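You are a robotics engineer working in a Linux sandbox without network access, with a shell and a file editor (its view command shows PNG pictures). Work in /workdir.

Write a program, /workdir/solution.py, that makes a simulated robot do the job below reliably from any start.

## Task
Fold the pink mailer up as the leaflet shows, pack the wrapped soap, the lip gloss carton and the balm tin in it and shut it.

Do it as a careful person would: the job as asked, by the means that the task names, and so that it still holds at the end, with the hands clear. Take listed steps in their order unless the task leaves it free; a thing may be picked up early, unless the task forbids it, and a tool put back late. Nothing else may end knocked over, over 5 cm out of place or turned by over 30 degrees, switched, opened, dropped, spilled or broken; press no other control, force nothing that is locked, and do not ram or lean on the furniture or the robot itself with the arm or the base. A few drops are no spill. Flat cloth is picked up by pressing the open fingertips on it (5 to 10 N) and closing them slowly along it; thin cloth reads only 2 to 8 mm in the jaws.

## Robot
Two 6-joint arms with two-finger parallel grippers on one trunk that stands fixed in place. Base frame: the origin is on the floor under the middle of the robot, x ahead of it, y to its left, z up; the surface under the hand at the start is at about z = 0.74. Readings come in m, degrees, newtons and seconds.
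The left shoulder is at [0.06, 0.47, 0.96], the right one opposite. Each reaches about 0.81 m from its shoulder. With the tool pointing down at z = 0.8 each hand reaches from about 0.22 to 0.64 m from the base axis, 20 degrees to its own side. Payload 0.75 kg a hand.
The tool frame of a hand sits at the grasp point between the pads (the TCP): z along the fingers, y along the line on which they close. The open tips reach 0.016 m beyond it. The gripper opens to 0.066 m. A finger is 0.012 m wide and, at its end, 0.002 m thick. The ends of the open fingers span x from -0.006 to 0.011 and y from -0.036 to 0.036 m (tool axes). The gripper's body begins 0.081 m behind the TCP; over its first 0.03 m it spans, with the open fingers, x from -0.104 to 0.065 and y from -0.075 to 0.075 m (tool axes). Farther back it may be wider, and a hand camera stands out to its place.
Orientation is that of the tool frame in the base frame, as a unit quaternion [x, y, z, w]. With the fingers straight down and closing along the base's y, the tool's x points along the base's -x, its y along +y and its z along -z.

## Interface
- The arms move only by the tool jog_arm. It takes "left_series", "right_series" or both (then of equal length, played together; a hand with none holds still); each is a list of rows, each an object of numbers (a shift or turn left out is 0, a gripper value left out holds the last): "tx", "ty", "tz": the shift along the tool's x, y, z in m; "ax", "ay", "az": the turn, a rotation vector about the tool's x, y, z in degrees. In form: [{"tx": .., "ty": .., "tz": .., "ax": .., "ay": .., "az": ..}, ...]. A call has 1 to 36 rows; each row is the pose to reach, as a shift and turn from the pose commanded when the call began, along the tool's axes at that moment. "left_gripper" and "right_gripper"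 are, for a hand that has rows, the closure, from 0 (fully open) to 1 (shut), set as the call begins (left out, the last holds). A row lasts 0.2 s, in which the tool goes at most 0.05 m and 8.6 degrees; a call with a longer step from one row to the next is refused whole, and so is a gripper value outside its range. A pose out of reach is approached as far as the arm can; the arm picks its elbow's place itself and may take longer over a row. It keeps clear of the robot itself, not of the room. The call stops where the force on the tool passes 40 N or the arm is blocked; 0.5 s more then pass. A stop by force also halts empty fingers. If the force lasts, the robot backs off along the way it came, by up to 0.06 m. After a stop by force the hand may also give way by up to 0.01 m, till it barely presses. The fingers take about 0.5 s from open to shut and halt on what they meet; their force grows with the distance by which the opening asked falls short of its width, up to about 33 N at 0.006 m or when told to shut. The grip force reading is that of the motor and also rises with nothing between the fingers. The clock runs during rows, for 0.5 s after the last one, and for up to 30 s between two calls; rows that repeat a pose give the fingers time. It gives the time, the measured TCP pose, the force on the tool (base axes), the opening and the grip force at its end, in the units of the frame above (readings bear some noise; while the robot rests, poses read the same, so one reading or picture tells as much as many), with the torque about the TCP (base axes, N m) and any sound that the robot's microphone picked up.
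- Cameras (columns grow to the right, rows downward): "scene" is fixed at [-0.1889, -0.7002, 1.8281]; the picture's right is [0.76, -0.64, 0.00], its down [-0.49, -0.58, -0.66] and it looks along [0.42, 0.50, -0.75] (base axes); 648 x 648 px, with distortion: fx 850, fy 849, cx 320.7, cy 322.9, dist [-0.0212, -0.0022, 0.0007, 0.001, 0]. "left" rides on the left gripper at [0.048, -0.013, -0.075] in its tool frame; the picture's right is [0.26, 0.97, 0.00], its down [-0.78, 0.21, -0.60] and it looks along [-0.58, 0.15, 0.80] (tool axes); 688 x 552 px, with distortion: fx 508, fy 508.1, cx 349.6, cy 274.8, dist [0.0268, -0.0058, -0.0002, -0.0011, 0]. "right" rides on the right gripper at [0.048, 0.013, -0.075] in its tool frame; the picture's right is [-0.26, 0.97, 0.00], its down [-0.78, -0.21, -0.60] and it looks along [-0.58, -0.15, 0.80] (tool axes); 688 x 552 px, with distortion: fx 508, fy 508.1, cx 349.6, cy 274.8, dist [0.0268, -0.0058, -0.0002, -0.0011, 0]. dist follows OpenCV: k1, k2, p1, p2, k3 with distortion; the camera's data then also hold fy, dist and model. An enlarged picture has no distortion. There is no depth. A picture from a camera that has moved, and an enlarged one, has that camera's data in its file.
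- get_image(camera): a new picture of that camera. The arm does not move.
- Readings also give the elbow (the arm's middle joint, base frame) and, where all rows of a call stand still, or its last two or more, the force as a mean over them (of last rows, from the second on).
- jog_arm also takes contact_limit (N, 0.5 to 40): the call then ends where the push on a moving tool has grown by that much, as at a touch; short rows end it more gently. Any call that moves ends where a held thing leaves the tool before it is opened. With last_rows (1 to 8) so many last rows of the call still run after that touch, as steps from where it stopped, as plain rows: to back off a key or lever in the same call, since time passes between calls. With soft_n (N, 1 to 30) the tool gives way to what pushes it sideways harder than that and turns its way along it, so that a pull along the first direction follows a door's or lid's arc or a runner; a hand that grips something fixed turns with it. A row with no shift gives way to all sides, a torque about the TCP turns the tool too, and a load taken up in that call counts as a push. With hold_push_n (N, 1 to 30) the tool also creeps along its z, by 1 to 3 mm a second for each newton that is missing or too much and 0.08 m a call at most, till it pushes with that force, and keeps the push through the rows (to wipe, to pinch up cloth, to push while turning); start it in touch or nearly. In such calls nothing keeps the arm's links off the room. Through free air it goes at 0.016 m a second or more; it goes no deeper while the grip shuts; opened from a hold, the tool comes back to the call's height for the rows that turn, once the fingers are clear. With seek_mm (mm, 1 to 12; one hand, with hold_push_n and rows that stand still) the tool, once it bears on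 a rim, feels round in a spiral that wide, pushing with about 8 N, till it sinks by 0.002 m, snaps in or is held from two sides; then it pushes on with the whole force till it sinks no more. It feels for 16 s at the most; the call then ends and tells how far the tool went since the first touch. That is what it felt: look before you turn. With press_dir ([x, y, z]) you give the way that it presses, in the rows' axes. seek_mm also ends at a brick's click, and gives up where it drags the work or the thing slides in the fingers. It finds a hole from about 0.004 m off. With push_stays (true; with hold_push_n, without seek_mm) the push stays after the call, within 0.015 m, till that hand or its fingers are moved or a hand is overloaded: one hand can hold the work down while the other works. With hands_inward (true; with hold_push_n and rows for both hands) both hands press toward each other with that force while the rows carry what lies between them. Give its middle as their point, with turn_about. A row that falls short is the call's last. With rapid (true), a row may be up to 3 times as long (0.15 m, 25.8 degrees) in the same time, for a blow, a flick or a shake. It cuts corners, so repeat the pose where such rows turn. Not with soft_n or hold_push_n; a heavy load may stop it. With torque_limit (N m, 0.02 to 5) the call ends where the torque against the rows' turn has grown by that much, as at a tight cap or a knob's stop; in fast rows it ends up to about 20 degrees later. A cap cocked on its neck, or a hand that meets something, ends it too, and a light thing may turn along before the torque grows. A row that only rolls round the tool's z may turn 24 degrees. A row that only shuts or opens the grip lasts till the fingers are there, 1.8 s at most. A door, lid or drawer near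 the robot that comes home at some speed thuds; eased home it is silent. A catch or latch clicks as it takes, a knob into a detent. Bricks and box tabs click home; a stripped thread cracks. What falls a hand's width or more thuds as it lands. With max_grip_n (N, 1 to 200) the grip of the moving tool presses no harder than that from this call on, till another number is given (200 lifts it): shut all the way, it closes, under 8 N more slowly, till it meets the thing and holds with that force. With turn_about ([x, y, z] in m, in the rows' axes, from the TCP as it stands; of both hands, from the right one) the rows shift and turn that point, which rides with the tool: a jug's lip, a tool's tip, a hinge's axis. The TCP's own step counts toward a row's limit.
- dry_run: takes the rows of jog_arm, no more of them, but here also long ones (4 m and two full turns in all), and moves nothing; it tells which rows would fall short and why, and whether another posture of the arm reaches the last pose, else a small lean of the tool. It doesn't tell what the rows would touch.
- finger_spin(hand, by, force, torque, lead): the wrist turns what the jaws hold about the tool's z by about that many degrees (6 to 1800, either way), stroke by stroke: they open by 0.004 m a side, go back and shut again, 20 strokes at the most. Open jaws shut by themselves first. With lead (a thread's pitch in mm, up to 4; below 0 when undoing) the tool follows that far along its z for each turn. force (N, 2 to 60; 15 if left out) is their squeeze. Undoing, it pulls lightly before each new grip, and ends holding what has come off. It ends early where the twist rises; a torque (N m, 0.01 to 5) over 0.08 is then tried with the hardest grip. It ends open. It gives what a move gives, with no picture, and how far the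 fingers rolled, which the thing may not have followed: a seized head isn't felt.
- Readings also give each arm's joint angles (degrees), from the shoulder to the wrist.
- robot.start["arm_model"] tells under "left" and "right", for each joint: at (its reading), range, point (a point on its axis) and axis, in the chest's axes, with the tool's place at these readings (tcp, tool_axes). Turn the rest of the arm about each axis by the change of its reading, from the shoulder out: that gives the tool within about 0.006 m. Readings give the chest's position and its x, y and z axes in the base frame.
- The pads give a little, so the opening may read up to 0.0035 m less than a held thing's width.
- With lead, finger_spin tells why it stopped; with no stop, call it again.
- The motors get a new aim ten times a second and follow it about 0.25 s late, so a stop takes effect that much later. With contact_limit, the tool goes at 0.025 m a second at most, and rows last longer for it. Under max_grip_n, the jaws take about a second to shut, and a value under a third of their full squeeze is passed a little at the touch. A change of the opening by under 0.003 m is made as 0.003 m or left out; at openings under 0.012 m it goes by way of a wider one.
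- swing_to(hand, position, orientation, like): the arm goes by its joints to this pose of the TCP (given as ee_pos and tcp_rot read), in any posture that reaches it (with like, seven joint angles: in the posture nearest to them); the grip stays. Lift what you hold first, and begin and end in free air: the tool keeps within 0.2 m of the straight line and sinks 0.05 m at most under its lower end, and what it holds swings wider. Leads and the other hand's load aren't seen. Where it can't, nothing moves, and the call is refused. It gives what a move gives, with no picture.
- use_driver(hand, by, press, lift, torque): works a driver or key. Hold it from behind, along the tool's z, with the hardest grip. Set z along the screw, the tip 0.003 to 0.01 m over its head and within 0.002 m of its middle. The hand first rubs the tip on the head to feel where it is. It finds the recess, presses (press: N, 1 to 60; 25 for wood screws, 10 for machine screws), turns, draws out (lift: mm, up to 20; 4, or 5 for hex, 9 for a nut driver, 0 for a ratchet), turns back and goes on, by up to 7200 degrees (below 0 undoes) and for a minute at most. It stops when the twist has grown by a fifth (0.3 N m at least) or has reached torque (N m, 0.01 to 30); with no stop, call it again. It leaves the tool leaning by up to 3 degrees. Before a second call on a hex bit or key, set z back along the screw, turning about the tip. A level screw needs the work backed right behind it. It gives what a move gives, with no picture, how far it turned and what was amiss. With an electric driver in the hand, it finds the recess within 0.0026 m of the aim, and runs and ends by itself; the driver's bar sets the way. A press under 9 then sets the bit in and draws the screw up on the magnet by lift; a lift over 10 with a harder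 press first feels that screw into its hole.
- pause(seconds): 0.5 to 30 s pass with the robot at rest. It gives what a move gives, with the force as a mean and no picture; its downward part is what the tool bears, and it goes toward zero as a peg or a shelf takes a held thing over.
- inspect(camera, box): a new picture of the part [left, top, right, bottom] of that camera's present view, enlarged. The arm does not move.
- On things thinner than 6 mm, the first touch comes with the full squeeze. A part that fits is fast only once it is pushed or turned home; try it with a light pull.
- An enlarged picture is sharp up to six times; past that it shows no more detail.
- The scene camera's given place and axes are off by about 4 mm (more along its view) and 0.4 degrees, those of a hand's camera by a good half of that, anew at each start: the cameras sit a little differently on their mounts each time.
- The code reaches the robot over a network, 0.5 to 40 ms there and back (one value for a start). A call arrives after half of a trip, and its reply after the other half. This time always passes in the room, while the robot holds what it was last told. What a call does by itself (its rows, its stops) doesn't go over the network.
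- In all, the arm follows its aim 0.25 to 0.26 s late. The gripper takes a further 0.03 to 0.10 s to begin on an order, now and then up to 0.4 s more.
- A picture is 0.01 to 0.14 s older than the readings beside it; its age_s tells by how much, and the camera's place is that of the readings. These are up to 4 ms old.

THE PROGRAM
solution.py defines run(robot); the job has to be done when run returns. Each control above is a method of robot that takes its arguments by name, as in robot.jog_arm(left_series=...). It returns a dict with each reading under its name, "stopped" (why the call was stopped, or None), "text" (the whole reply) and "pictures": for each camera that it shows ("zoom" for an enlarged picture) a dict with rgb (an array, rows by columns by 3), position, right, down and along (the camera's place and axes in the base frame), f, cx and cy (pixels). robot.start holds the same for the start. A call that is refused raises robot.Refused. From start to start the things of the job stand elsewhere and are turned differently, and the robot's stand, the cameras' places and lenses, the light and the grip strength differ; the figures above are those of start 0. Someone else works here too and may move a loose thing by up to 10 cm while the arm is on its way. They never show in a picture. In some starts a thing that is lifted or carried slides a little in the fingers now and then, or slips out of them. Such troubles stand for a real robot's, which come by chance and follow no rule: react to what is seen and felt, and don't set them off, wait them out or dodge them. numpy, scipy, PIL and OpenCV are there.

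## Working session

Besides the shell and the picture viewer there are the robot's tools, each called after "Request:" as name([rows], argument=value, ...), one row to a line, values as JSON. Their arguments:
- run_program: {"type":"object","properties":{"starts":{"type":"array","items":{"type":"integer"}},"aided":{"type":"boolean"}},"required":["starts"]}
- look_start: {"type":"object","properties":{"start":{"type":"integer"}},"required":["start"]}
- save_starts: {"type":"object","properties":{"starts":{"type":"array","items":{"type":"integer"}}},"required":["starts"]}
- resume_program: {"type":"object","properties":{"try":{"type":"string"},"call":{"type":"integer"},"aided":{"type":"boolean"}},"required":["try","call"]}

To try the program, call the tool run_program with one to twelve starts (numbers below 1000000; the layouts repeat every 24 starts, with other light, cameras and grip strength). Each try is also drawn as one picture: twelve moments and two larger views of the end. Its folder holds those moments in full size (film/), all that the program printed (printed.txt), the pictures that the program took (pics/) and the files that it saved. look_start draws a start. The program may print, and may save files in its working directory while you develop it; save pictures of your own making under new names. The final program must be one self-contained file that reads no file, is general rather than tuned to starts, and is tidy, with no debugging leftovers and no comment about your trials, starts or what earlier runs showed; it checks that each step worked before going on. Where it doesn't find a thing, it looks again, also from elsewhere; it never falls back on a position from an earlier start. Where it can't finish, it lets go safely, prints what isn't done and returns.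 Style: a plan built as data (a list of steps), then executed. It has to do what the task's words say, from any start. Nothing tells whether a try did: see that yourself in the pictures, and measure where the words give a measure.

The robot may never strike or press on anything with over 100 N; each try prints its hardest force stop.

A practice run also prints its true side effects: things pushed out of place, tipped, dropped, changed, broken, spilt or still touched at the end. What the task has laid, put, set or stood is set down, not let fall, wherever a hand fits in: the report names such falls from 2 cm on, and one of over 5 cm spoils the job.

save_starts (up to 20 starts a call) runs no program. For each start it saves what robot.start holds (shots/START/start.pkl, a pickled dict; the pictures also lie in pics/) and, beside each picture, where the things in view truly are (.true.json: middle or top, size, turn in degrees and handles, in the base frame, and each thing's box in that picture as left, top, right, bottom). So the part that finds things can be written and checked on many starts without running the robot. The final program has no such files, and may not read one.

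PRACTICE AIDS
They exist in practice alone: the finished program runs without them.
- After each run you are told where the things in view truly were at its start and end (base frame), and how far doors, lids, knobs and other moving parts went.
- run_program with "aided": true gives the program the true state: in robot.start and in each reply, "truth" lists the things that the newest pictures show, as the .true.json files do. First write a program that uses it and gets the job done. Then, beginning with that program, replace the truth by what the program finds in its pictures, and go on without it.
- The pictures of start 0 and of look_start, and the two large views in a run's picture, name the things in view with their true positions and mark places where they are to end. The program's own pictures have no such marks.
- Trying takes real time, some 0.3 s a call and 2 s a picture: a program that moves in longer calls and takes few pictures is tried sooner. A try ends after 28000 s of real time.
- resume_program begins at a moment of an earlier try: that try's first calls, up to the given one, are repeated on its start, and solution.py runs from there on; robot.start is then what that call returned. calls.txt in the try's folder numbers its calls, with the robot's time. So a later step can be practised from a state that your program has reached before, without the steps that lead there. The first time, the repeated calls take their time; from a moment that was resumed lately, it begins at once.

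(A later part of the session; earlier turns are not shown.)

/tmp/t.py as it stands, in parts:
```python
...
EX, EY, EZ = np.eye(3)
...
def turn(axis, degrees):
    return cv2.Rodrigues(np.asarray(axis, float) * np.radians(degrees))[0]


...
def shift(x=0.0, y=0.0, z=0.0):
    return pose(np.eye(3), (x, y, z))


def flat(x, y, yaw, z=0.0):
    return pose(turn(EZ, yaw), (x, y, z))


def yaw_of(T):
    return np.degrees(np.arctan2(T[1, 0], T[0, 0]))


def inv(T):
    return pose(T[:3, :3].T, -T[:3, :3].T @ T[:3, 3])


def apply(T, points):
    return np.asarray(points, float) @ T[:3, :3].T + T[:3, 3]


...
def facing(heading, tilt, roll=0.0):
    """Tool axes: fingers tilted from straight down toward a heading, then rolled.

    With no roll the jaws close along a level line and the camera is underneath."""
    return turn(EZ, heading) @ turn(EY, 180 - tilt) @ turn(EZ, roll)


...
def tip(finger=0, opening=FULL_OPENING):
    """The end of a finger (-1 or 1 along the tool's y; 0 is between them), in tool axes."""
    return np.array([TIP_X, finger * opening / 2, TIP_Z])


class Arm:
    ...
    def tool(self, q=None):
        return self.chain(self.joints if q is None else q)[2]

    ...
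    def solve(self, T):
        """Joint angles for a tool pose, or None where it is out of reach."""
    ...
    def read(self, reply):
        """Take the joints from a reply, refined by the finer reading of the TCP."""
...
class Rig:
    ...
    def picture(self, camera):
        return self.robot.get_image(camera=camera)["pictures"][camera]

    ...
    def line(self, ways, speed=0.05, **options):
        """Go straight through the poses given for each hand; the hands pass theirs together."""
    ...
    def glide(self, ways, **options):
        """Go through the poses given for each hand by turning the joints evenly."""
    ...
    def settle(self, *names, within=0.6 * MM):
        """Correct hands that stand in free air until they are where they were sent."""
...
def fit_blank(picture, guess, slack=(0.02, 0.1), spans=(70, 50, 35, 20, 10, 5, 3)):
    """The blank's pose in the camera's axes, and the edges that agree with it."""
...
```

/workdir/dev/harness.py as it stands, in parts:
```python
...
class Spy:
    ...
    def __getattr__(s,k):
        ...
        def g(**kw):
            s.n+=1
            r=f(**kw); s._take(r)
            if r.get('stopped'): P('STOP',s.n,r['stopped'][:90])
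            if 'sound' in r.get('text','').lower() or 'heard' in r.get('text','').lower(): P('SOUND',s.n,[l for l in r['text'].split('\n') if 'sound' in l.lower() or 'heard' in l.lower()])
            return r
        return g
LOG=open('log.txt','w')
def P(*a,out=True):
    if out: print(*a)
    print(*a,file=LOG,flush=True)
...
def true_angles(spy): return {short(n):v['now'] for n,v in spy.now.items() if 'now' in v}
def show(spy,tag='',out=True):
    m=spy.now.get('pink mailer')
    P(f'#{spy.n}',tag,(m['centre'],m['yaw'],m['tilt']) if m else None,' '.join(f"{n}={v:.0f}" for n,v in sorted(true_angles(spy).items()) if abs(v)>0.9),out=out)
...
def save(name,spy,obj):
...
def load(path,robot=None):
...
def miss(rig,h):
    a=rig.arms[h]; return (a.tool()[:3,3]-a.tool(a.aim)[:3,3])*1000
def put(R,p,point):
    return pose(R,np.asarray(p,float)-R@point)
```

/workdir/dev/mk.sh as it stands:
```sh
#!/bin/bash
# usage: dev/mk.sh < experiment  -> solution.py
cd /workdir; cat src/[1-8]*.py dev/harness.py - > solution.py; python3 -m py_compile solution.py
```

Request:
run_program(starts=[9], aided=true)

```text
start 9: the program ran to its end; ended at 129 s after 63 calls; force stops 0; side effects: none; picture: runs/011_start9/film.png
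truly, at the start (base frame, m): pink mailer middle [0.357, 0.155, 0.741], turned -78.0 degrees; wrapped soap middle [0.314, -0.269, 0.755], turned 53.0 degrees; pink mailer inside top [0.361, 0.156, 0.743], turned -78.0 degrees; lip gloss carton middle [0.381, -0.32, 0.755], turned 53.0 degrees; balm tin middle [0.445, -0.369, 0.754], turned 53.0 degrees; project board middle [0.381, -0.32, 0.743], turned 53.0 degrees; pink mailer right front ear middle [0.294, 0.023, 0.741], turned to -0.0 degrees (shut 90.0, open 0.0); pink mailer front wall middle [0.269, 0.136, 0.741], turned to 0.0 degrees (shut 90.0, open 0.0); pink mailer right outer wall middle [0.384, 0.033, 0.741], turned to -0.0 degrees (shut 90.0, open 0.0); pink mailer right wall top middle [0.391, -0.001, 0.741], turned to 0.0 degrees (shut 90.0, open 0.0); pink mailer right inner wall middle [0.398, -0.034, 0.741], turned to 0.0 degrees (shut 90.0, open 0.0); pink mailer right back ear middle [0.469, 0.061, 0.741], turned to 0.0 degrees (shut 90.0, open 0.0); pink mailer back wall middle [0.446, 0.174, 0.741], turned to -0.0 degrees (shut 90.0, open 0.0); pink mailer left front ear middle [0.245, 0.25, 0.741], turned to -0.0 degrees (shut 90.0, open 0.0); pink mailer left outer wall middle [0.331, 0.277, 0.741], turned to -0.0 degrees (shut 90.0, open 0.0); pink mailer left wall top middle [0.323, 0.312, 0.741], turned to 0.0 degrees (shut 90.0, open 0.0)
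truly, at the end (base frame, m): pink mailer middle [0.357, 0.155, 0.741], turned -78.0 degrees; wrapped soap middle [0.314, -0.269, 0.755], turned 53.0 degrees; pink mailer inside top [0.361, 0.156, 0.743], turned -78.0 degrees; lip gloss carton middle [0.381, -0.32, 0.755], turned 53.0 degrees; balm tin middle [0.445, -0.369, 0.754], turned 53.0 degrees; pink mailer right outer wall middle [0.384, 0.033, 0.741], turned to -0.0 degrees (shut 90.0, open 0.0); pink mailer right wall top middle [0.391, -0.001, 0.741], turned to 0.0 degrees (shut 90.0, open 0.0); pink mailer right inner wall middle [0.398, -0.034, 0.741], turned to 0.0 degrees (shut 90.0, open 0.0); pink mailer right front ear middle [0.294, 0.023, 0.741], turned to -0.0 degrees (shut 90.0, open 0.0); pink mailer right back ear middle [0.469, 0.061, 0.741], turned to 0.0 degrees (shut 90.0, open 0.0); pink mailer front wall middle [0.269, 0.136, 0.741], turned to 0.0 degrees (shut 90.0, open 0.0); pink mailer back wall middle [0.446, 0.174, 0.741], turned to -0.0 degrees (shut 90.0, open 0.0); pink mailer right lid wing middle [0.555, 0.09, 0.741], turned to 0.0 degrees (shut 90.0, open 0.0); pink mailer lid middle [0.533, 0.193, 0.741], turned to -0.0 degrees (shut 90.0, open 0.0); pink mailer left outer wall middle [0.331, 0.277, 0.741], turned to -0.0 degrees (shut 90.0, open 0.0); pink mailer left front ear middle [0.245, 0.25, 0.741], turned to -0.0 degrees (shut 90.0, open 0.0)
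truly, parts that move: pink mailer right front ear turns from 90 (shut) to 0 (open) degrees: -0 at the start, -0 to -0 on the way, -0 at the end; pink mailer front wall turns from 90 (shut) to 0 (open) degrees: 0 at the start, 0 to 0 on the way, 0 at the end; pink mailer right outer wall turns from 90 (shut) to 0 (open) degrees: -0 at the start, -0 to -0 on the way, -0 at the end; pink mailer right wall top turns from 90 (shut) to 0 (open) degrees: 0 at the start, 0 to 0 on the way, 0 at the end; pink mailer right inner wall turns from 90 (shut) to 0 (open) degrees: 0 at the start, 0 to 0 on the way, 0 at the end; pink mailer right back ear turns from 90 (shut) to 0 (open) degrees: 0 at the start, 0 to 0 on the way, 0 at the end; pink mailer back wall turns from 90 (shut) to 0 (open) degrees: -0 at the start, -0 to -0 on the way, -0 at the end; pink mailer left front ear turns from 90 (shut) to 0 (open) degrees: -0 at the start, -0 to -0 on the way, -0 at the end
B err [-2.7 -3.2  0.8] -0.62 spread 0.64 [170, 164, 329, 152, 366, 317, 208, 183, 81]
[-0.9 -0.1 -0.2  2.9  0.9 -5.9] [-0.1 -0.1 -0.1  0.2 -0.2 -0.2 -0.   0.2  0.1  0.1  0.1 -0.1]
[-0.9 -0.2  0.3  0.8  2.1 -2. ] [ 0.1  0.   0.2  0.1 -0.1 -0.1 -0.1 -0.2 -0.   0.2 -0.  -0.1]
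CK cal 24
left [-1.2 -1.  -0.8] [-1.1 -0.   1.9] [-0.8 -0.8  0.4] 4 vis [1.9 0.5 0.9] 0.45 141
left [ 0.8 -1.3  0.7] [-1.1 -1.9 24.2] [-0.6 -0.5 22.6] 4 vis [ 0.   1.9 -1.6] 0.16 144
left [-0.4 -3.1 29.4] [-1.6  0.3 24.1] [ 2.6 -1.1 25.5] 4 vis [ 0.2 -1.1 -0.7] 0.52 128
right [ 1.   0.6 -1.2] [-1.2  0.8  0.7] [ 0.1 -0.1 -0.2] 1 vis [ 0.7 -0.5  0.5] 0.37 139
right [-0.2 -0.2  0.1] [-1.8 -0.3  0.2] [ 0.2  0.2 -0.4] 1 vis [ 0. -1. -0.] 0.28 110
```

```bash
cd /workdir; sed -n '22,26p' runs/011_start9/calls.txt; python3 - <<'E'
s=open('dev/harness.py').read()
s=s.replace("""            if 'sound' in r.get('text','').lower() or 'heard' in r.get('text','').lower(): P('SOUND',s.n,[l for l in r['text'].split('\\n') if 'sound' in l.lower() or 'heard' in l.lower()])
""","""            odd=[l[:260] for l in r.get('text','').split('\\n') if not l.startswith(('time_s','left_','right_','chest','left joints','right joints','taken','truth','stopped'))]
            if odd and k!='inspect': P('NOTE',s.n,odd)
""")
open('dev/harness.py','w').write(s)
E
dev/mk.sh <<'E'
def run(robot):
    spy,rig=load('011_start9/ck_cal.pkl',robot); B=rig.B
    for h,R,p in (('left',facing(60,30,90),(-0.05,-0.13,0.05)),('left',facing(-20,10,0),(-0.05,0.1,0.05))):
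        a=rig.arms[h]; T=B@put(R,p,tip(-1 if abs(R[2,1])>0.2 else 0)); P(T[:3,3]*1000,a.solve(T))
        rig.glide({h:shift(z=0.04)@T}); m0=miss(rig,h); rig.line({h:T},free=True); m1=miss(rig,h); P(m0,m1,list(rig.reply.keys())[-6:],rig.reply['left_ft_force'])
        rig.line({h:shift(z=0.06)@T},speed=0.1)
E
```

```text
22 53.6 s jog_arm
23 53.6 s get_image
24 58.7 s jog_arm
25 66.9 s jog_arm
26 68.4 s jog_arm
```

Request:
resume_program(try="011_start9", call=24, aided=true)

```text
start 9: the program ran to its end; ended at 73 s after 6 calls; force stops 0; side effects: none; picture: runs/012_start9/film.png
truly, at the start (base frame, m): pink mailer middle [0.357, 0.155, 0.741], turned -78.0 degrees; wrapped soap middle [0.314, -0.269, 0.755], turned 53.0 degrees; pink mailer inside top [0.361, 0.156, 0.743], turned -78.0 degrees; lip gloss carton middle [0.381, -0.32, 0.755], turned 53.0 degrees; balm tin middle [0.445, -0.369, 0.754], turned 53.0 degrees; project board middle [0.381, -0.32, 0.743], turned 53.0 degrees; pink mailer right front ear middle [0.294, 0.023, 0.741], turned to -0.0 degrees (shut 90.0, open 0.0); pink mailer front wall middle [0.269, 0.136, 0.741], turned to 0.0 degrees (shut 90.0, open 0.0); pink mailer right outer wall middle [0.384, 0.033, 0.741], turned to -0.0 degrees (shut 90.0, open 0.0); pink mailer right wall top middle [0.391, -0.001, 0.741], turned to 0.0 degrees (shut 90.0, open 0.0); pink mailer right inner wall middle [0.398, -0.034, 0.741], turned to 0.0 degrees (shut 90.0, open 0.0); pink mailer right back ear middle [0.469, 0.061, 0.741], turned to 0.0 degrees (shut 90.0, open 0.0); pink mailer back wall middle [0.446, 0.174, 0.741], turned to -0.0 degrees (shut 90.0, open 0.0); pink mailer left front ear middle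 [0.245, 0.25, 0.741], turned to -0.0 degrees (shut 90.0, open 0.0); pink mailer left outer wall middle [0.331, 0.277, 0.741], turned to -0.0 degrees (shut 90.0, open 0.0); pink mailer left wall top middle [0.323, 0.312, 0.741], turned to 0.0 degrees (shut 90.0, open 0.0)
truly, at the end (base frame, m): pink mailer middle [0.357, 0.155, 0.741], turned -78.0 degrees; wrapped soap middle [0.314, -0.269, 0.755], turned 53.0 degrees; pink mailer inside top [0.361, 0.156, 0.743], turned -78.0 degrees; lip gloss carton middle [0.381, -0.32, 0.755], turned 53.0 degrees; balm tin middle [0.445, -0.369, 0.754], turned 53.0 degrees; pink mailer back wall middle [0.446, 0.174, 0.741], turned to -0.0 degrees (shut 90.0, open 0.0); pink mailer left back ear middle [0.42, 0.288, 0.741], turned to 0.0 degrees (shut 90.0, open 0.0); pink mailer lid middle [0.533, 0.193, 0.741], turned to -0.0 degrees (shut 90.0, open 0.0); pink mailer left lid wing middle [0.511, 0.296, 0.741], turned to 0.0 degrees (shut 90.0, open 0.0); pink mailer left outer wall middle [0.331, 0.277, 0.741], turned to -0.0 degrees (shut 90.0, open 0.0); pink mailer left wall top middle [0.323, 0.312, 0.741], turned to 0.0 degrees (shut 90.0, open 0.0); pink mailer right back ear middle [0.469, 0.061, 0.741], turned to 0.0 degrees (shut 90.0, open 0.0); pink mailer tuck flap middle [0.616, 0.211, 0.741], turned to -0.0 degrees (shut 90.0, open 0.0); pink mailer left inner wall middle [0.316, 0.345, 0.741], turned to 0.0 degrees (shut 90.0, open 0.0); pink mailer right lid wing middle [0.555, 0.09, 0.741], turned to 0.0 degrees (shut 90.0, open 0.0); pink mailer front wall middle [0.269, 0.136, 0.741], turned to 0.0 degrees (shut 90.0, open 0.0)
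truly, parts that move: pink mailer right front ear turns from 90 (shut) to 0 (open) degrees: -0 at the start, -0 to -0 on the way, -0 at the end; pink mailer front wall turns from 90 (shut) to 0 (open) degrees: 0 at the start, 0 to 0 on the way, 0 at the end; pink mailer right outer wall turns from 90 (shut) to 0 (open) degrees: -0 at the start, -0 to -0 on the way, -0 at the end; pink mailer right wall top turns from 90 (shut) to 0 (open) degrees: 0 at the start, 0 to 0 on the way, 0 at the end; pink mailer right inner wall turns from 90 (shut) to 0 (open) degrees: 0 at the start, 0 to 0 on the way, 0 at the end; pink mailer right back ear turns from 90 (shut) to 0 (open) degrees: 0 at the start, 0 to 0 on the way, 0 at the end; pink mailer back wall turns from 90 (shut) to 0 (open) degrees: -0 at the start, -0 to -0 on the way, -0 at the end; pink mailer left front ear turns from 90 (shut) to 0 (open) degrees: -0 at the start, -0 to -0 on the way, -0 at the end
[235.5 165.  821. ] [ 73.6  11.3 134.6 -58.8  28.7  16.7]
NOTE 26 ["left hand out of reach, approached as far as the arm can: row 2 (row 2: the arm would meet the robot's body; short by 0.004 m and 0.0 degrees)"]
[0.5 0.2 0.2] [-0.4  0.5 23.6] ['right_elbow', "left joints allow a turn about the tool's z of", 'chest position', 'chest axes', 'truth', 'pictures'] [0.9, -3.0, 6.2]
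[442.  220.8 807. ] [ 29.   30.9  96.8  12.3  49.4 -77.1]
[-0.9 -0.3 21.9] [-2.7  2.4 15.9] ['right_elbow', "left joints allow a turn about the tool's z of", 'chest position', 'chest axes', 'truth', 'pictures'] [2.4, -1.3, 5.1]
```

```bash
cd /workdir; dev/mk.sh <<'E'
def run(robot):
    spy,rig=load('011_start9/ck_cal.pkl',robot); B=rig.B
    L,R=rig.arms['left'],rig.arms['right']; Rr=facing(175,35,0); ft=tip(-1)
    rig.glide({'right':B@put(Rr,(0.06,0,0.03),tip()),'left':B@put(facing(0,30,90),(-0.24,0,0.04),ft)},jaws={'right':0})
    rig.line({'right':B@put(Rr,(0.06,0,0.003),tip())},speed=0.03); P(miss(rig,'right'))
    rig.line({'right':B@put(Rr,(0.06,0,-0.012),tip())},speed=0.03); P(miss(rig,'right'),rig.reply['right_ft_force'])
    for tilt in (45,30,15):
        Rl=facing(0,tilt,90); F=lambda u,z: Bl@put(Rl,(u,0,z),ft); Bl=B
        rig.glide({'left':F(-0.232,0.03)}); rig.line({'left':F(-0.229,0.012)},speed=0.03,free=True); rig.settle('left')
        def where():
            pic=rig.picture('left'); seen,match=fit_blank(pic,inv(L.tool()@L.camera)@Bl,slack=(0.005,0.01),spans=(20,10,5,3))
            return L.tool()@L.camera@seen,apply(inv(seen)@inv(L.camera),ft)*1000
        Bl,t=where(); Bl=flat(*(apply(L.tool(),ft)[:2]-turn(EZ,yaw_of(Bl))[:2,:2]@t[:2]/1000),yaw_of(Bl),apply(L.tool(),ft)[2]-t[2]/1000); P('tilt',tilt,t,(Bl[:3,3]-B[:3,3])*1000)
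        rig.line({'left':F(-0.2265,0.007)},speed=0.015,free=True); rig.settle('left')
        rig.line({'left':F(-0.2260,-0.001)},speed=0.01); zc=apply(inv(Bl)@L.tool(),ft)[2]; P(' down',miss(rig,'left'),where()[1],rig.reply['left_ft_force'])
        for u,z in ((-0.2235,zc+0.0003),(-0.220,zc+0.0006),(-0.218,zc+0.004),(-0.216,zc+0.012)):
            rig.line({'left':F(u,z)},speed=0.008); P(' ',u,miss(rig,'left'),where()[1],rig.reply['left_ft_force']); show(spy)
        if sum(true_angles(spy).values())>3: break
        rig.line({'left':F(-0.232,0.03)})
    save('lifted',spy,rig)
E
```

```text
(no output)
```

Request:
resume_program(try="011_start9", call=24, aided=true)

```text
start 9: the program ran to its end; ended at 104 s after 46 calls; force stops 0; side effects: gift is still touched; gift left inner is still touched; picture: runs/013_start9/film.png
truly, at the start (base frame, m): pink mailer middle [0.357, 0.155, 0.741], turned -78.0 degrees; wrapped soap middle [0.314, -0.269, 0.755], turned 53.0 degrees; pink mailer inside top [0.361, 0.156, 0.743], turned -78.0 degrees; lip gloss carton middle [0.381, -0.32, 0.755], turned 53.0 degrees; balm tin middle [0.445, -0.369, 0.754], turned 53.0 degrees; project board middle [0.381, -0.32, 0.743], turned 53.0 degrees; pink mailer right front ear middle [0.294, 0.023, 0.741], turned to -0.0 degrees (shut 90.0, open 0.0); pink mailer front wall middle [0.269, 0.136, 0.741], turned to 0.0 degrees (shut 90.0, open 0.0); pink mailer right outer wall middle [0.384, 0.033, 0.741], turned to -0.0 degrees (shut 90.0, open 0.0); pink mailer right wall top middle [0.391, -0.001, 0.741], turned to 0.0 degrees (shut 90.0, open 0.0); pink mailer right inner wall middle [0.398, -0.034, 0.741], turned to 0.0 degrees (shut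 90.0, open 0.0); pink mailer right back ear middle [0.469, 0.061, 0.741], turned to 0.0 degrees (shut 90.0, open 0.0); pink mailer back wall middle [0.446, 0.174, 0.741], turned to -0.0 degrees (shut 90.0, open 0.0); pink mailer left front ear middle [0.245, 0.25, 0.741], turned to -0.0 degrees (shut 90.0, open 0.0); pink mailer left outer wall middle [0.331, 0.277, 0.741], turned to -0.0 degrees (shut 90.0, open 0.0); pink mailer left wall top middle [0.323, 0.312, 0.741], turned to 0.0 degrees (shut 90.0, open 0.0)
truly, at the end (base frame, m): pink mailer middle [0.361, 0.161, 0.741], turned -78.0 degrees; wrapped soap middle [0.314, -0.269, 0.755], turned 53.0 degrees; pink mailer inside top [0.365, 0.161, 0.743], turned -78.0 degrees; lip gloss carton middle [0.381, -0.32, 0.755], turned 53.0 degrees; balm tin middle [0.445, -0.369, 0.754], turned 53.0 degrees; pink mailer left inner wall middle [0.321, 0.349, 0.756], turned to 3.0 degrees (shut 90.0, open 0.0); pink mailer left wall top middle [0.328, 0.317, 0.749], turned to 3.4 degrees (shut 90.0, open 0.0); pink mailer right outer wall middle [0.387, 0.038, 0.742], turned to 0.0 degrees (shut 90.0, open 0.0); pink mailer left outer wall middle [0.335, 0.283, 0.745], turned to 6.0 degrees (shut 90.0, open 0.0); pink mailer right wall top middle [0.394, 0.004, 0.742], turned to -0.0 degrees (shut 90.0, open 0.0); pink mailer right front ear middle [0.298, 0.028, 0.742], turned to 0.0 degrees (shut 90.0, open 0.0); pink mailer right back ear middle [0.473, 0.065, 0.742], turned to 0.0 degrees (shut 90.0, open 0.0); pink mailer front wall middle [0.273, 0.142, 0.742], turned to 0.0 degrees (shut 90.0, open 0.0); pink mailer back wall middle [0.45, 0.179, 0.741], turned to 0.0 degrees (shut 90.0, open 0.0); pink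 mailer left front ear middle [0.25, 0.256, 0.742], turned to 0.0 degrees (shut 90.0, open 0.0); pink mailer left back ear middle [0.424, 0.293, 0.742], turned to 0.0 degrees (shut 90.0, open 0.0)
truly, parts that move: pink mailer right front ear turns from 90 (shut) to 0 (open) degrees: -0 at the start, -0 to -0 on the way, 0 at the end; pink mailer front wall turns from 90 (shut) to 0 (open) degrees: 0 at the start, 0 to 0 on the way, 0 at the end; pink mailer right outer wall turns from 90 (shut) to 0 (open) degrees: -0 at the start, -0 to -0 on the way, 0 at the end; pink mailer right wall top turns from 90 (shut) to 0 (open) degrees: 0 at the start, 0 to 0 on the way, -0 at the end; pink mailer right inner wall turns from 90 (shut) to 0 (open) degrees: 0 at the start, 0 to 0 on the way, -0 at the end; pink mailer right back ear turns from 90 (shut) to 0 (open) degrees: 0 at the start, 0 to 0 on the way, 0 at the end; pink mailer back wall turns from 90 (shut) to 0 (open) degrees: -0 at the start, -0 to -0 on the way, 0 at the end; pink mailer left front ear turns from 90 (shut) to 0 (open) degrees: -0 at the start, -0 to -0 on the way, 0 at the end
[-0.8  2.7  4. ]
[ 2.1  6.8 18.8] [-9.5, -15.0, 15.5]
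tilt 45 [-224.3   -3.7   12.1] [ 2.6  4.9 -0.4]
 down [0.  0.4 2.5] [-226.1   -0.3    1.7] [-10.0, 6.1, 20.1]
  -0.2235 [-0.3  2.1  0.3] [-225.3   -0.3    2.1] [4.7, 4.8, -6.7]
#41  ([0.36, 0.161, 0.741], -78.0, 0) 
  -0.22 [ 0.9  4.5 -0.4] [-224.     1.3    2. ] [-1.3, 10.3, -6.1]
#43  ([0.36, 0.161, 0.741], -78.0, 0) 
  -0.218 [ 0.8  6.  -3.1] [-224.8    2.9    3.3] [3.8, 12.3, -12.4]
#45  ([0.36, 0.161, 0.741], -78.0, 0) 
  -0.216 [-0.5 -0.3 -0.3] [-216.2   -1.3   13. ] [6.3, 2.1, -11.5]
#47  ([0.361, 0.16, 0.741], -78.0, 0) liw=1 lwto=1
tilt 30 [-227.6   -3.2   14.5] [ 2.3  2.9 -2.4]
 down [0.6 0.6 4.1] [-223.7   -1.4    1.6] [-13.4, 9.7, 34.0]
  -0.2235 [-0.6  1.4  0.4] [-221.7   -1.4    1.9] [-2.8, 3.9, -8.6]
#64  ([0.361, 0.16, 0.741], -78.0, 0) liw=1 lwto=1
  -0.22 [ 0.3  3.1 -0.3] [-226.9    7.1    6.9] [-3.0, 5.4, -3.7]
#66  ([0.361, 0.16, 0.741], -78.0, 0) liw=1 low=2 lwto=1
  -0.218 [-1.2  2.5 -1.3] [-224.5    4.7    8.9] [-2.3, 3.8, -9.4]
#68  ([0.361, 0.161, 0.741], -78.0, 0) liw=2 low=4 lwto=2
  -0.216 [-0.7  1.5 -1.6] [-216.2   -3.8   11.4] [-2.3, 2.1, -10.3]
#70  ([0.361, 0.161, 0.741], -78.0, 0) liw=3 low=6 lwto=3
CK lifted 70
```

```bash
cd /workdir; dev/mk.sh <<'E'
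def run(robot):
    spy,rig=load('013_start9/ck_lifted.pkl',robot); B=shift(0.003,0.004,0)@rig.B
    L,R=rig.arms['left'],rig.arms['right']; ft=tip(-1)
    F=lambda u,z,t=55: B@put(facing(0,t,90),(u,0,z),ft)
    rig.line({'left':[F(-0.205,0.012,40),F(-0.19,0.012,55)]},speed=0.02); show(spy,'under'); rig.picture('left')
    G=lambda u,z,t=65: B@put(facing(0,t,90),(u,0,z),ft)
    rig.line({'left':[G(-0.16,0.015)]},speed=0.02); show(spy,'in'); rig.picture('left')
    for u,z in ((-0.135,0.025),(-0.115,0.035),(-0.10,0.04)):
        rig.line({'left':[G(u,z)]},speed=0.03); rig.picture('left'); show(spy,'push'); P(miss(rig,'left'))
        rig.line({'left':[G(u-0.04,z-0.01)]},speed=0.03); show(spy,' back')
    rig.line({'left':[G(-0.2,0.03)]},speed=0.03); rig.picture('left'); show(spy,' far')
    spy.pause(seconds=10); show(spy,' 10s'); spy.pause(seconds=30); show(spy,' 40s')
    for u,z in ((-0.08,0.04),(-0.06,0.035)):
        rig.line({'left':[G(u,z)]},speed=0.03); rig.picture('left'); show(spy,'push'); P(miss(rig,'left'))
        rig.line({'left':[G(-0.16,0.03)]},speed=0.03); show(spy,' back')
    rig.picture('left'); rig.picture('scene')
E
```

```text
(no output)
```

Request:
resume_program(try="013_start9", call=70, aided=true)

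```text
start 9: the program ran to its end; ended at 184 s after 25 calls; force stops 0; side effects: gift is still touched; picture: runs/014_start9/film.png
truly, at the start (base frame, m): pink mailer middle [0.357, 0.155, 0.741], turned -78.0 degrees; wrapped soap middle [0.314, -0.269, 0.755], turned 53.0 degrees; pink mailer inside top [0.361, 0.156, 0.743], turned -78.0 degrees; lip gloss carton middle [0.381, -0.32, 0.755], turned 53.0 degrees; balm tin middle [0.445, -0.369, 0.754], turned 53.0 degrees; project board middle [0.381, -0.32, 0.743], turned 53.0 degrees; pink mailer right front ear middle [0.294, 0.023, 0.741], turned to -0.0 degrees (shut 90.0, open 0.0); pink mailer front wall middle [0.269, 0.136, 0.741], turned to 0.0 degrees (shut 90.0, open 0.0); pink mailer right outer wall middle [0.384, 0.033, 0.741], turned to -0.0 degrees (shut 90.0, open 0.0); pink mailer right wall top middle [0.391, -0.001, 0.741], turned to 0.0 degrees (shut 90.0, open 0.0); pink mailer right inner wall middle [0.398, -0.034, 0.741], turned to 0.0 degrees (shut 90.0, open 0.0); pink mailer right back ear middle [0.469, 0.061, 0.741], turned to 0.0 degrees (shut 90.0, open 0.0); pink mailer back wall middle [0.446, 0.174, 0.741], turned to -0.0 degrees (shut 90.0, open 0.0); pink mailer left front ear middle [0.245, 0.25, 0.741], turned to -0.0 degrees (shut 90.0, open 0.0); pink mailer left outer wall middle [0.331, 0.277, 0.741], turned to -0.0 degrees (shut 90.0, open 0.0); pink mailer left wall top middle [0.323, 0.312, 0.741], turned to 0.0 degrees (shut 90.0, open 0.0)
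truly, at the end (base frame, m): pink mailer middle [0.361, 0.161, 0.741], turned -77.0 degrees; wrapped soap middle [0.314, -0.269, 0.755], turned 53.0 degrees; pink mailer inside top [0.365, 0.162, 0.743], turned -77.0 degrees; lip gloss carton middle [0.381, -0.32, 0.755], turned 53.0 degrees; balm tin middle [0.445, -0.369, 0.754], turned 53.0 degrees; pink mailer left inner wall middle [0.329, 0.301, 0.826], turned to -1.5 degrees (shut 90.0, open 0.0); pink mailer left wall top middle [0.335, 0.277, 0.803], turned to -23.5 degrees (shut 90.0, open 0.0); pink mailer right outer wall middle [0.388, 0.039, 0.742], turned to 0.0 degrees (shut 90.0, open 0.0); pink mailer left outer wall middle [0.338, 0.263, 0.771], turned to 68.3 degrees (shut 90.0, open 0.0); pink mailer right wall top middle [0.396, 0.005, 0.742], turned to -0.0 degrees (shut 90.0, open 0.0); pink mailer right back ear middle [0.473, 0.067, 0.742], turned to 0.0 degrees (shut 90.0, open 0.0); pink mailer front wall middle [0.273, 0.141, 0.742], turned to 0.0 degrees (shut 90.0, open 0.0); pink mailer back wall middle [0.449, 0.181, 0.742], turned to 0.0 degrees (shut 90.0, open 0.0); pink mailer left front ear middle [0.248, 0.254, 0.742], turned to 0.0 degrees (shut 90.0, open 0.0); pink mailer left back ear middle [0.422, 0.294, 0.742], turned to 0.0 degrees (shut 90.0, open 0.0); pink mailer right inner wall middle [0.403, -0.029, 0.742], turned to -0.0 degrees (shut 90.0, open 0.0)
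truly, parts that move: pink mailer right front ear turns from 90 (shut) to 0 (open) degrees: -0 at the start, -0 to -0 on the way, 0 at the end; pink mailer front wall turns from 90 (shut) to 0 (open) degrees: 0 at the start, 0 to 0 on the way, 0 at the end; pink mailer right outer wall turns from 90 (shut) to 0 (open) degrees: -0 at the start, -0 to -0 on the way, 0 at the end; pink mailer right wall top turns from 90 (shut) to 0 (open) degrees: 0 at the start, 0 to 0 on the way, -0 at the end; pink mailer right inner wall turns from 90 (shut) to 0 (open) degrees: 0 at the start, 0 to 0 on the way, -0 at the end; pink mailer right back ear turns from 90 (shut) to 0 (open) degrees: 0 at the start, 0 to 0 on the way, 0 at the end; pink mailer back wall turns from 90 (shut) to 0 (open) degrees: -0 at the start, -0 to -0 on the way, 0 at the end; pink mailer left front ear turns from 90 (shut) to 0 (open) degrees: -0 at the start, -0 to -0 on the way, 0 at the end
#71 under ([0.361, 0.161, 0.741], -78.0, 0) liw=4 low=9 lwto=5
#73 in ([0.36, 0.16, 0.741], -77.0, 0) liw=3 low=13 lwto=4
#76 push ([0.361, 0.16, 0.741], -77.0, 0) liw=1 low=29 lwto=1
[ 0.2  2.4 -1.9]
#77  back ([0.361, 0.16, 0.741], -77.0, 0) liw=1 low=14 lwto=1
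#79 push ([0.361, 0.161, 0.741], -77.0, 0) liw=1 low=57 lwto=1
[ 0.1  2.  -1.1]
#80  back ([0.361, 0.161, 0.741], -77.0, 0) liw=1 low=25 lwto=1
#82 push ([0.361, 0.161, 0.741], -77.0, 0) liw=-4 low=79 lwto=-5
[-0.3  2.4 -1.2]
#83  back ([0.361, 0.161, 0.741], -77.0, 0) liw=-1 low=36 lwto=-1
#85  far ([0.361, 0.161, 0.741], -77.0, 0) liw=-1 low=36 lwto=-1
#86  10s ([0.361, 0.161, 0.741], -77.0, 0) liw=-1 low=36 lwto=-1
#87  40s ([0.361, 0.161, 0.741], -77.0, 0) liw=-1 low=36 lwto=-1
#89 push ([0.361, 0.161, 0.741], -77.0, 0) liw=-14 low=108 lwto=-28
[1.5 3.5 0.3]
#90  back ([0.361, 0.161, 0.741], -77.0, 0) low=52 lwto=-9
#92 push ([0.361, 0.161, 0.741], -77.0, 0) liw=-12 low=136 lwto=-49
[1.3 2.6 0.4]
#93  back ([0.361, 0.161, 0.741], -77.0, 0) liw=-2 low=68 lwto=-24
```

```bash
cd /workdir && ls -la . src dev runs | head -100 && wc -l src/*.py dev/*.py
```

```text
.:
total 80
drwxr-xr-x 10 agent agent  4096 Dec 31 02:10 .
drwxr-xr-x 22 root  root   4096 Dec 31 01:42 ..
drwxr-xr-x  2 agent agent  4096 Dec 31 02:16 __pycache__
drwxr-xr-x  2 agent agent  4096 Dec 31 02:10 dev
drwxr-xr-x  2 agent agent  4096 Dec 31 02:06 out
drwxr-xr-x  2 agent agent  4096 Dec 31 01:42 pics
drwxr-xr-x 15 agent agent  4096 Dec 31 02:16 runs
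drwxr-xr-x 26 agent agent  4096 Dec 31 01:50 shots
-rw-r--r--  1 agent agent 32884 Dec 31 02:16 solution.py
drwxr-xr-x  2 agent agent  4096 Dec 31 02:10 src
drwxr-xr-x  3 agent agent  4096 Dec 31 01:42 start0

dev:
total 40
drwxr-xr-x  2 agent agent 4096 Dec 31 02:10 .
drwxr-xr-x 10 agent agent 4096 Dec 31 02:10 ..
-rw-r--r--  1 agent agent 6845 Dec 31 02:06 base0.py
-rw-r--r--  1 agent agent 3202 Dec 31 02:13 harness.py
-rwxr-xr-x  1 agent agent  157 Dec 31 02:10 mk.sh
-rw-r--r--  1 agent agent  603 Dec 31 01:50 mont.py
-rw-r--r--  1 agent agent  873 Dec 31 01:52 rect.py
-rw-r--r--  1 agent agent 4477 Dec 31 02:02 vis0.py

runs:
total 60
drwxr-xr-x 15 agent agent 4096 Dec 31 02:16 .
drwxr-xr-x 10 agent agent 4096 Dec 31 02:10 ..
drwxr-xr-x  4 agent agent 4096 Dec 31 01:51 003_start4
drwxr-xr-x  4 agent agent 4096 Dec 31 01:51 004_start2
drwxr-xr-x  4 agent agent 4096 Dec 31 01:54 005_start4
drwxr-xr-x  4 agent agent 4096 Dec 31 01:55 006_start4
drwxr-xr-x  4 agent agent 4096 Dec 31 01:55 007_start4
drwxr-xr-x  4 agent agent 4096 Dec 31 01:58 008_start6
drwxr-xr-x  4 agent agent 4096 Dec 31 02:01 009_start9
drwxr-xr-x  4 agent agent 4096 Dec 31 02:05 010_start1
drwxr-xr-x  4 agent agent 4096 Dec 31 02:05 010_start9
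drwxr-xr-x  4 agent agent 4096 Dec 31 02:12 011_start9
drwxr-xr-x  3 agent agent 4096 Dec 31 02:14 012_start9
drwxr-xr-x  4 agent agent 4096 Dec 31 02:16 013_start9
drwxr-xr-x  4 agent agent 4096 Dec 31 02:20 014_start9

src:
total 48
drwxr-xr-x  2 agent agent  4096 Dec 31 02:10 .
drwxr-xr-x 10 agent agent  4096 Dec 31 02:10 ..
-rw-r--r--  1 agent agent  2137 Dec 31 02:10 10_geometry.py
-rw-r--r--  1 agent agent 12328 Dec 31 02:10 20_arm.py
-rw-r--r--  1 agent agent  4476 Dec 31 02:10 30_camera.py
-rw-r--r--  1 agent agent  6871 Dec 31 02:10 40_blank.py
-rw-r--r--  1 agent agent  2717 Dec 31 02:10 50_survey.py
   90 src/10_geometry.py
  251 src/20_arm.py
   90 src/30_camera.py
  125 src/40_blank.py
   56 src/50_survey.py
  121 dev/base0.py
   60 dev/harness.py
   12 dev/mont.py
   19 dev/rect.py
   66 dev/vis0.py
  890 total
```

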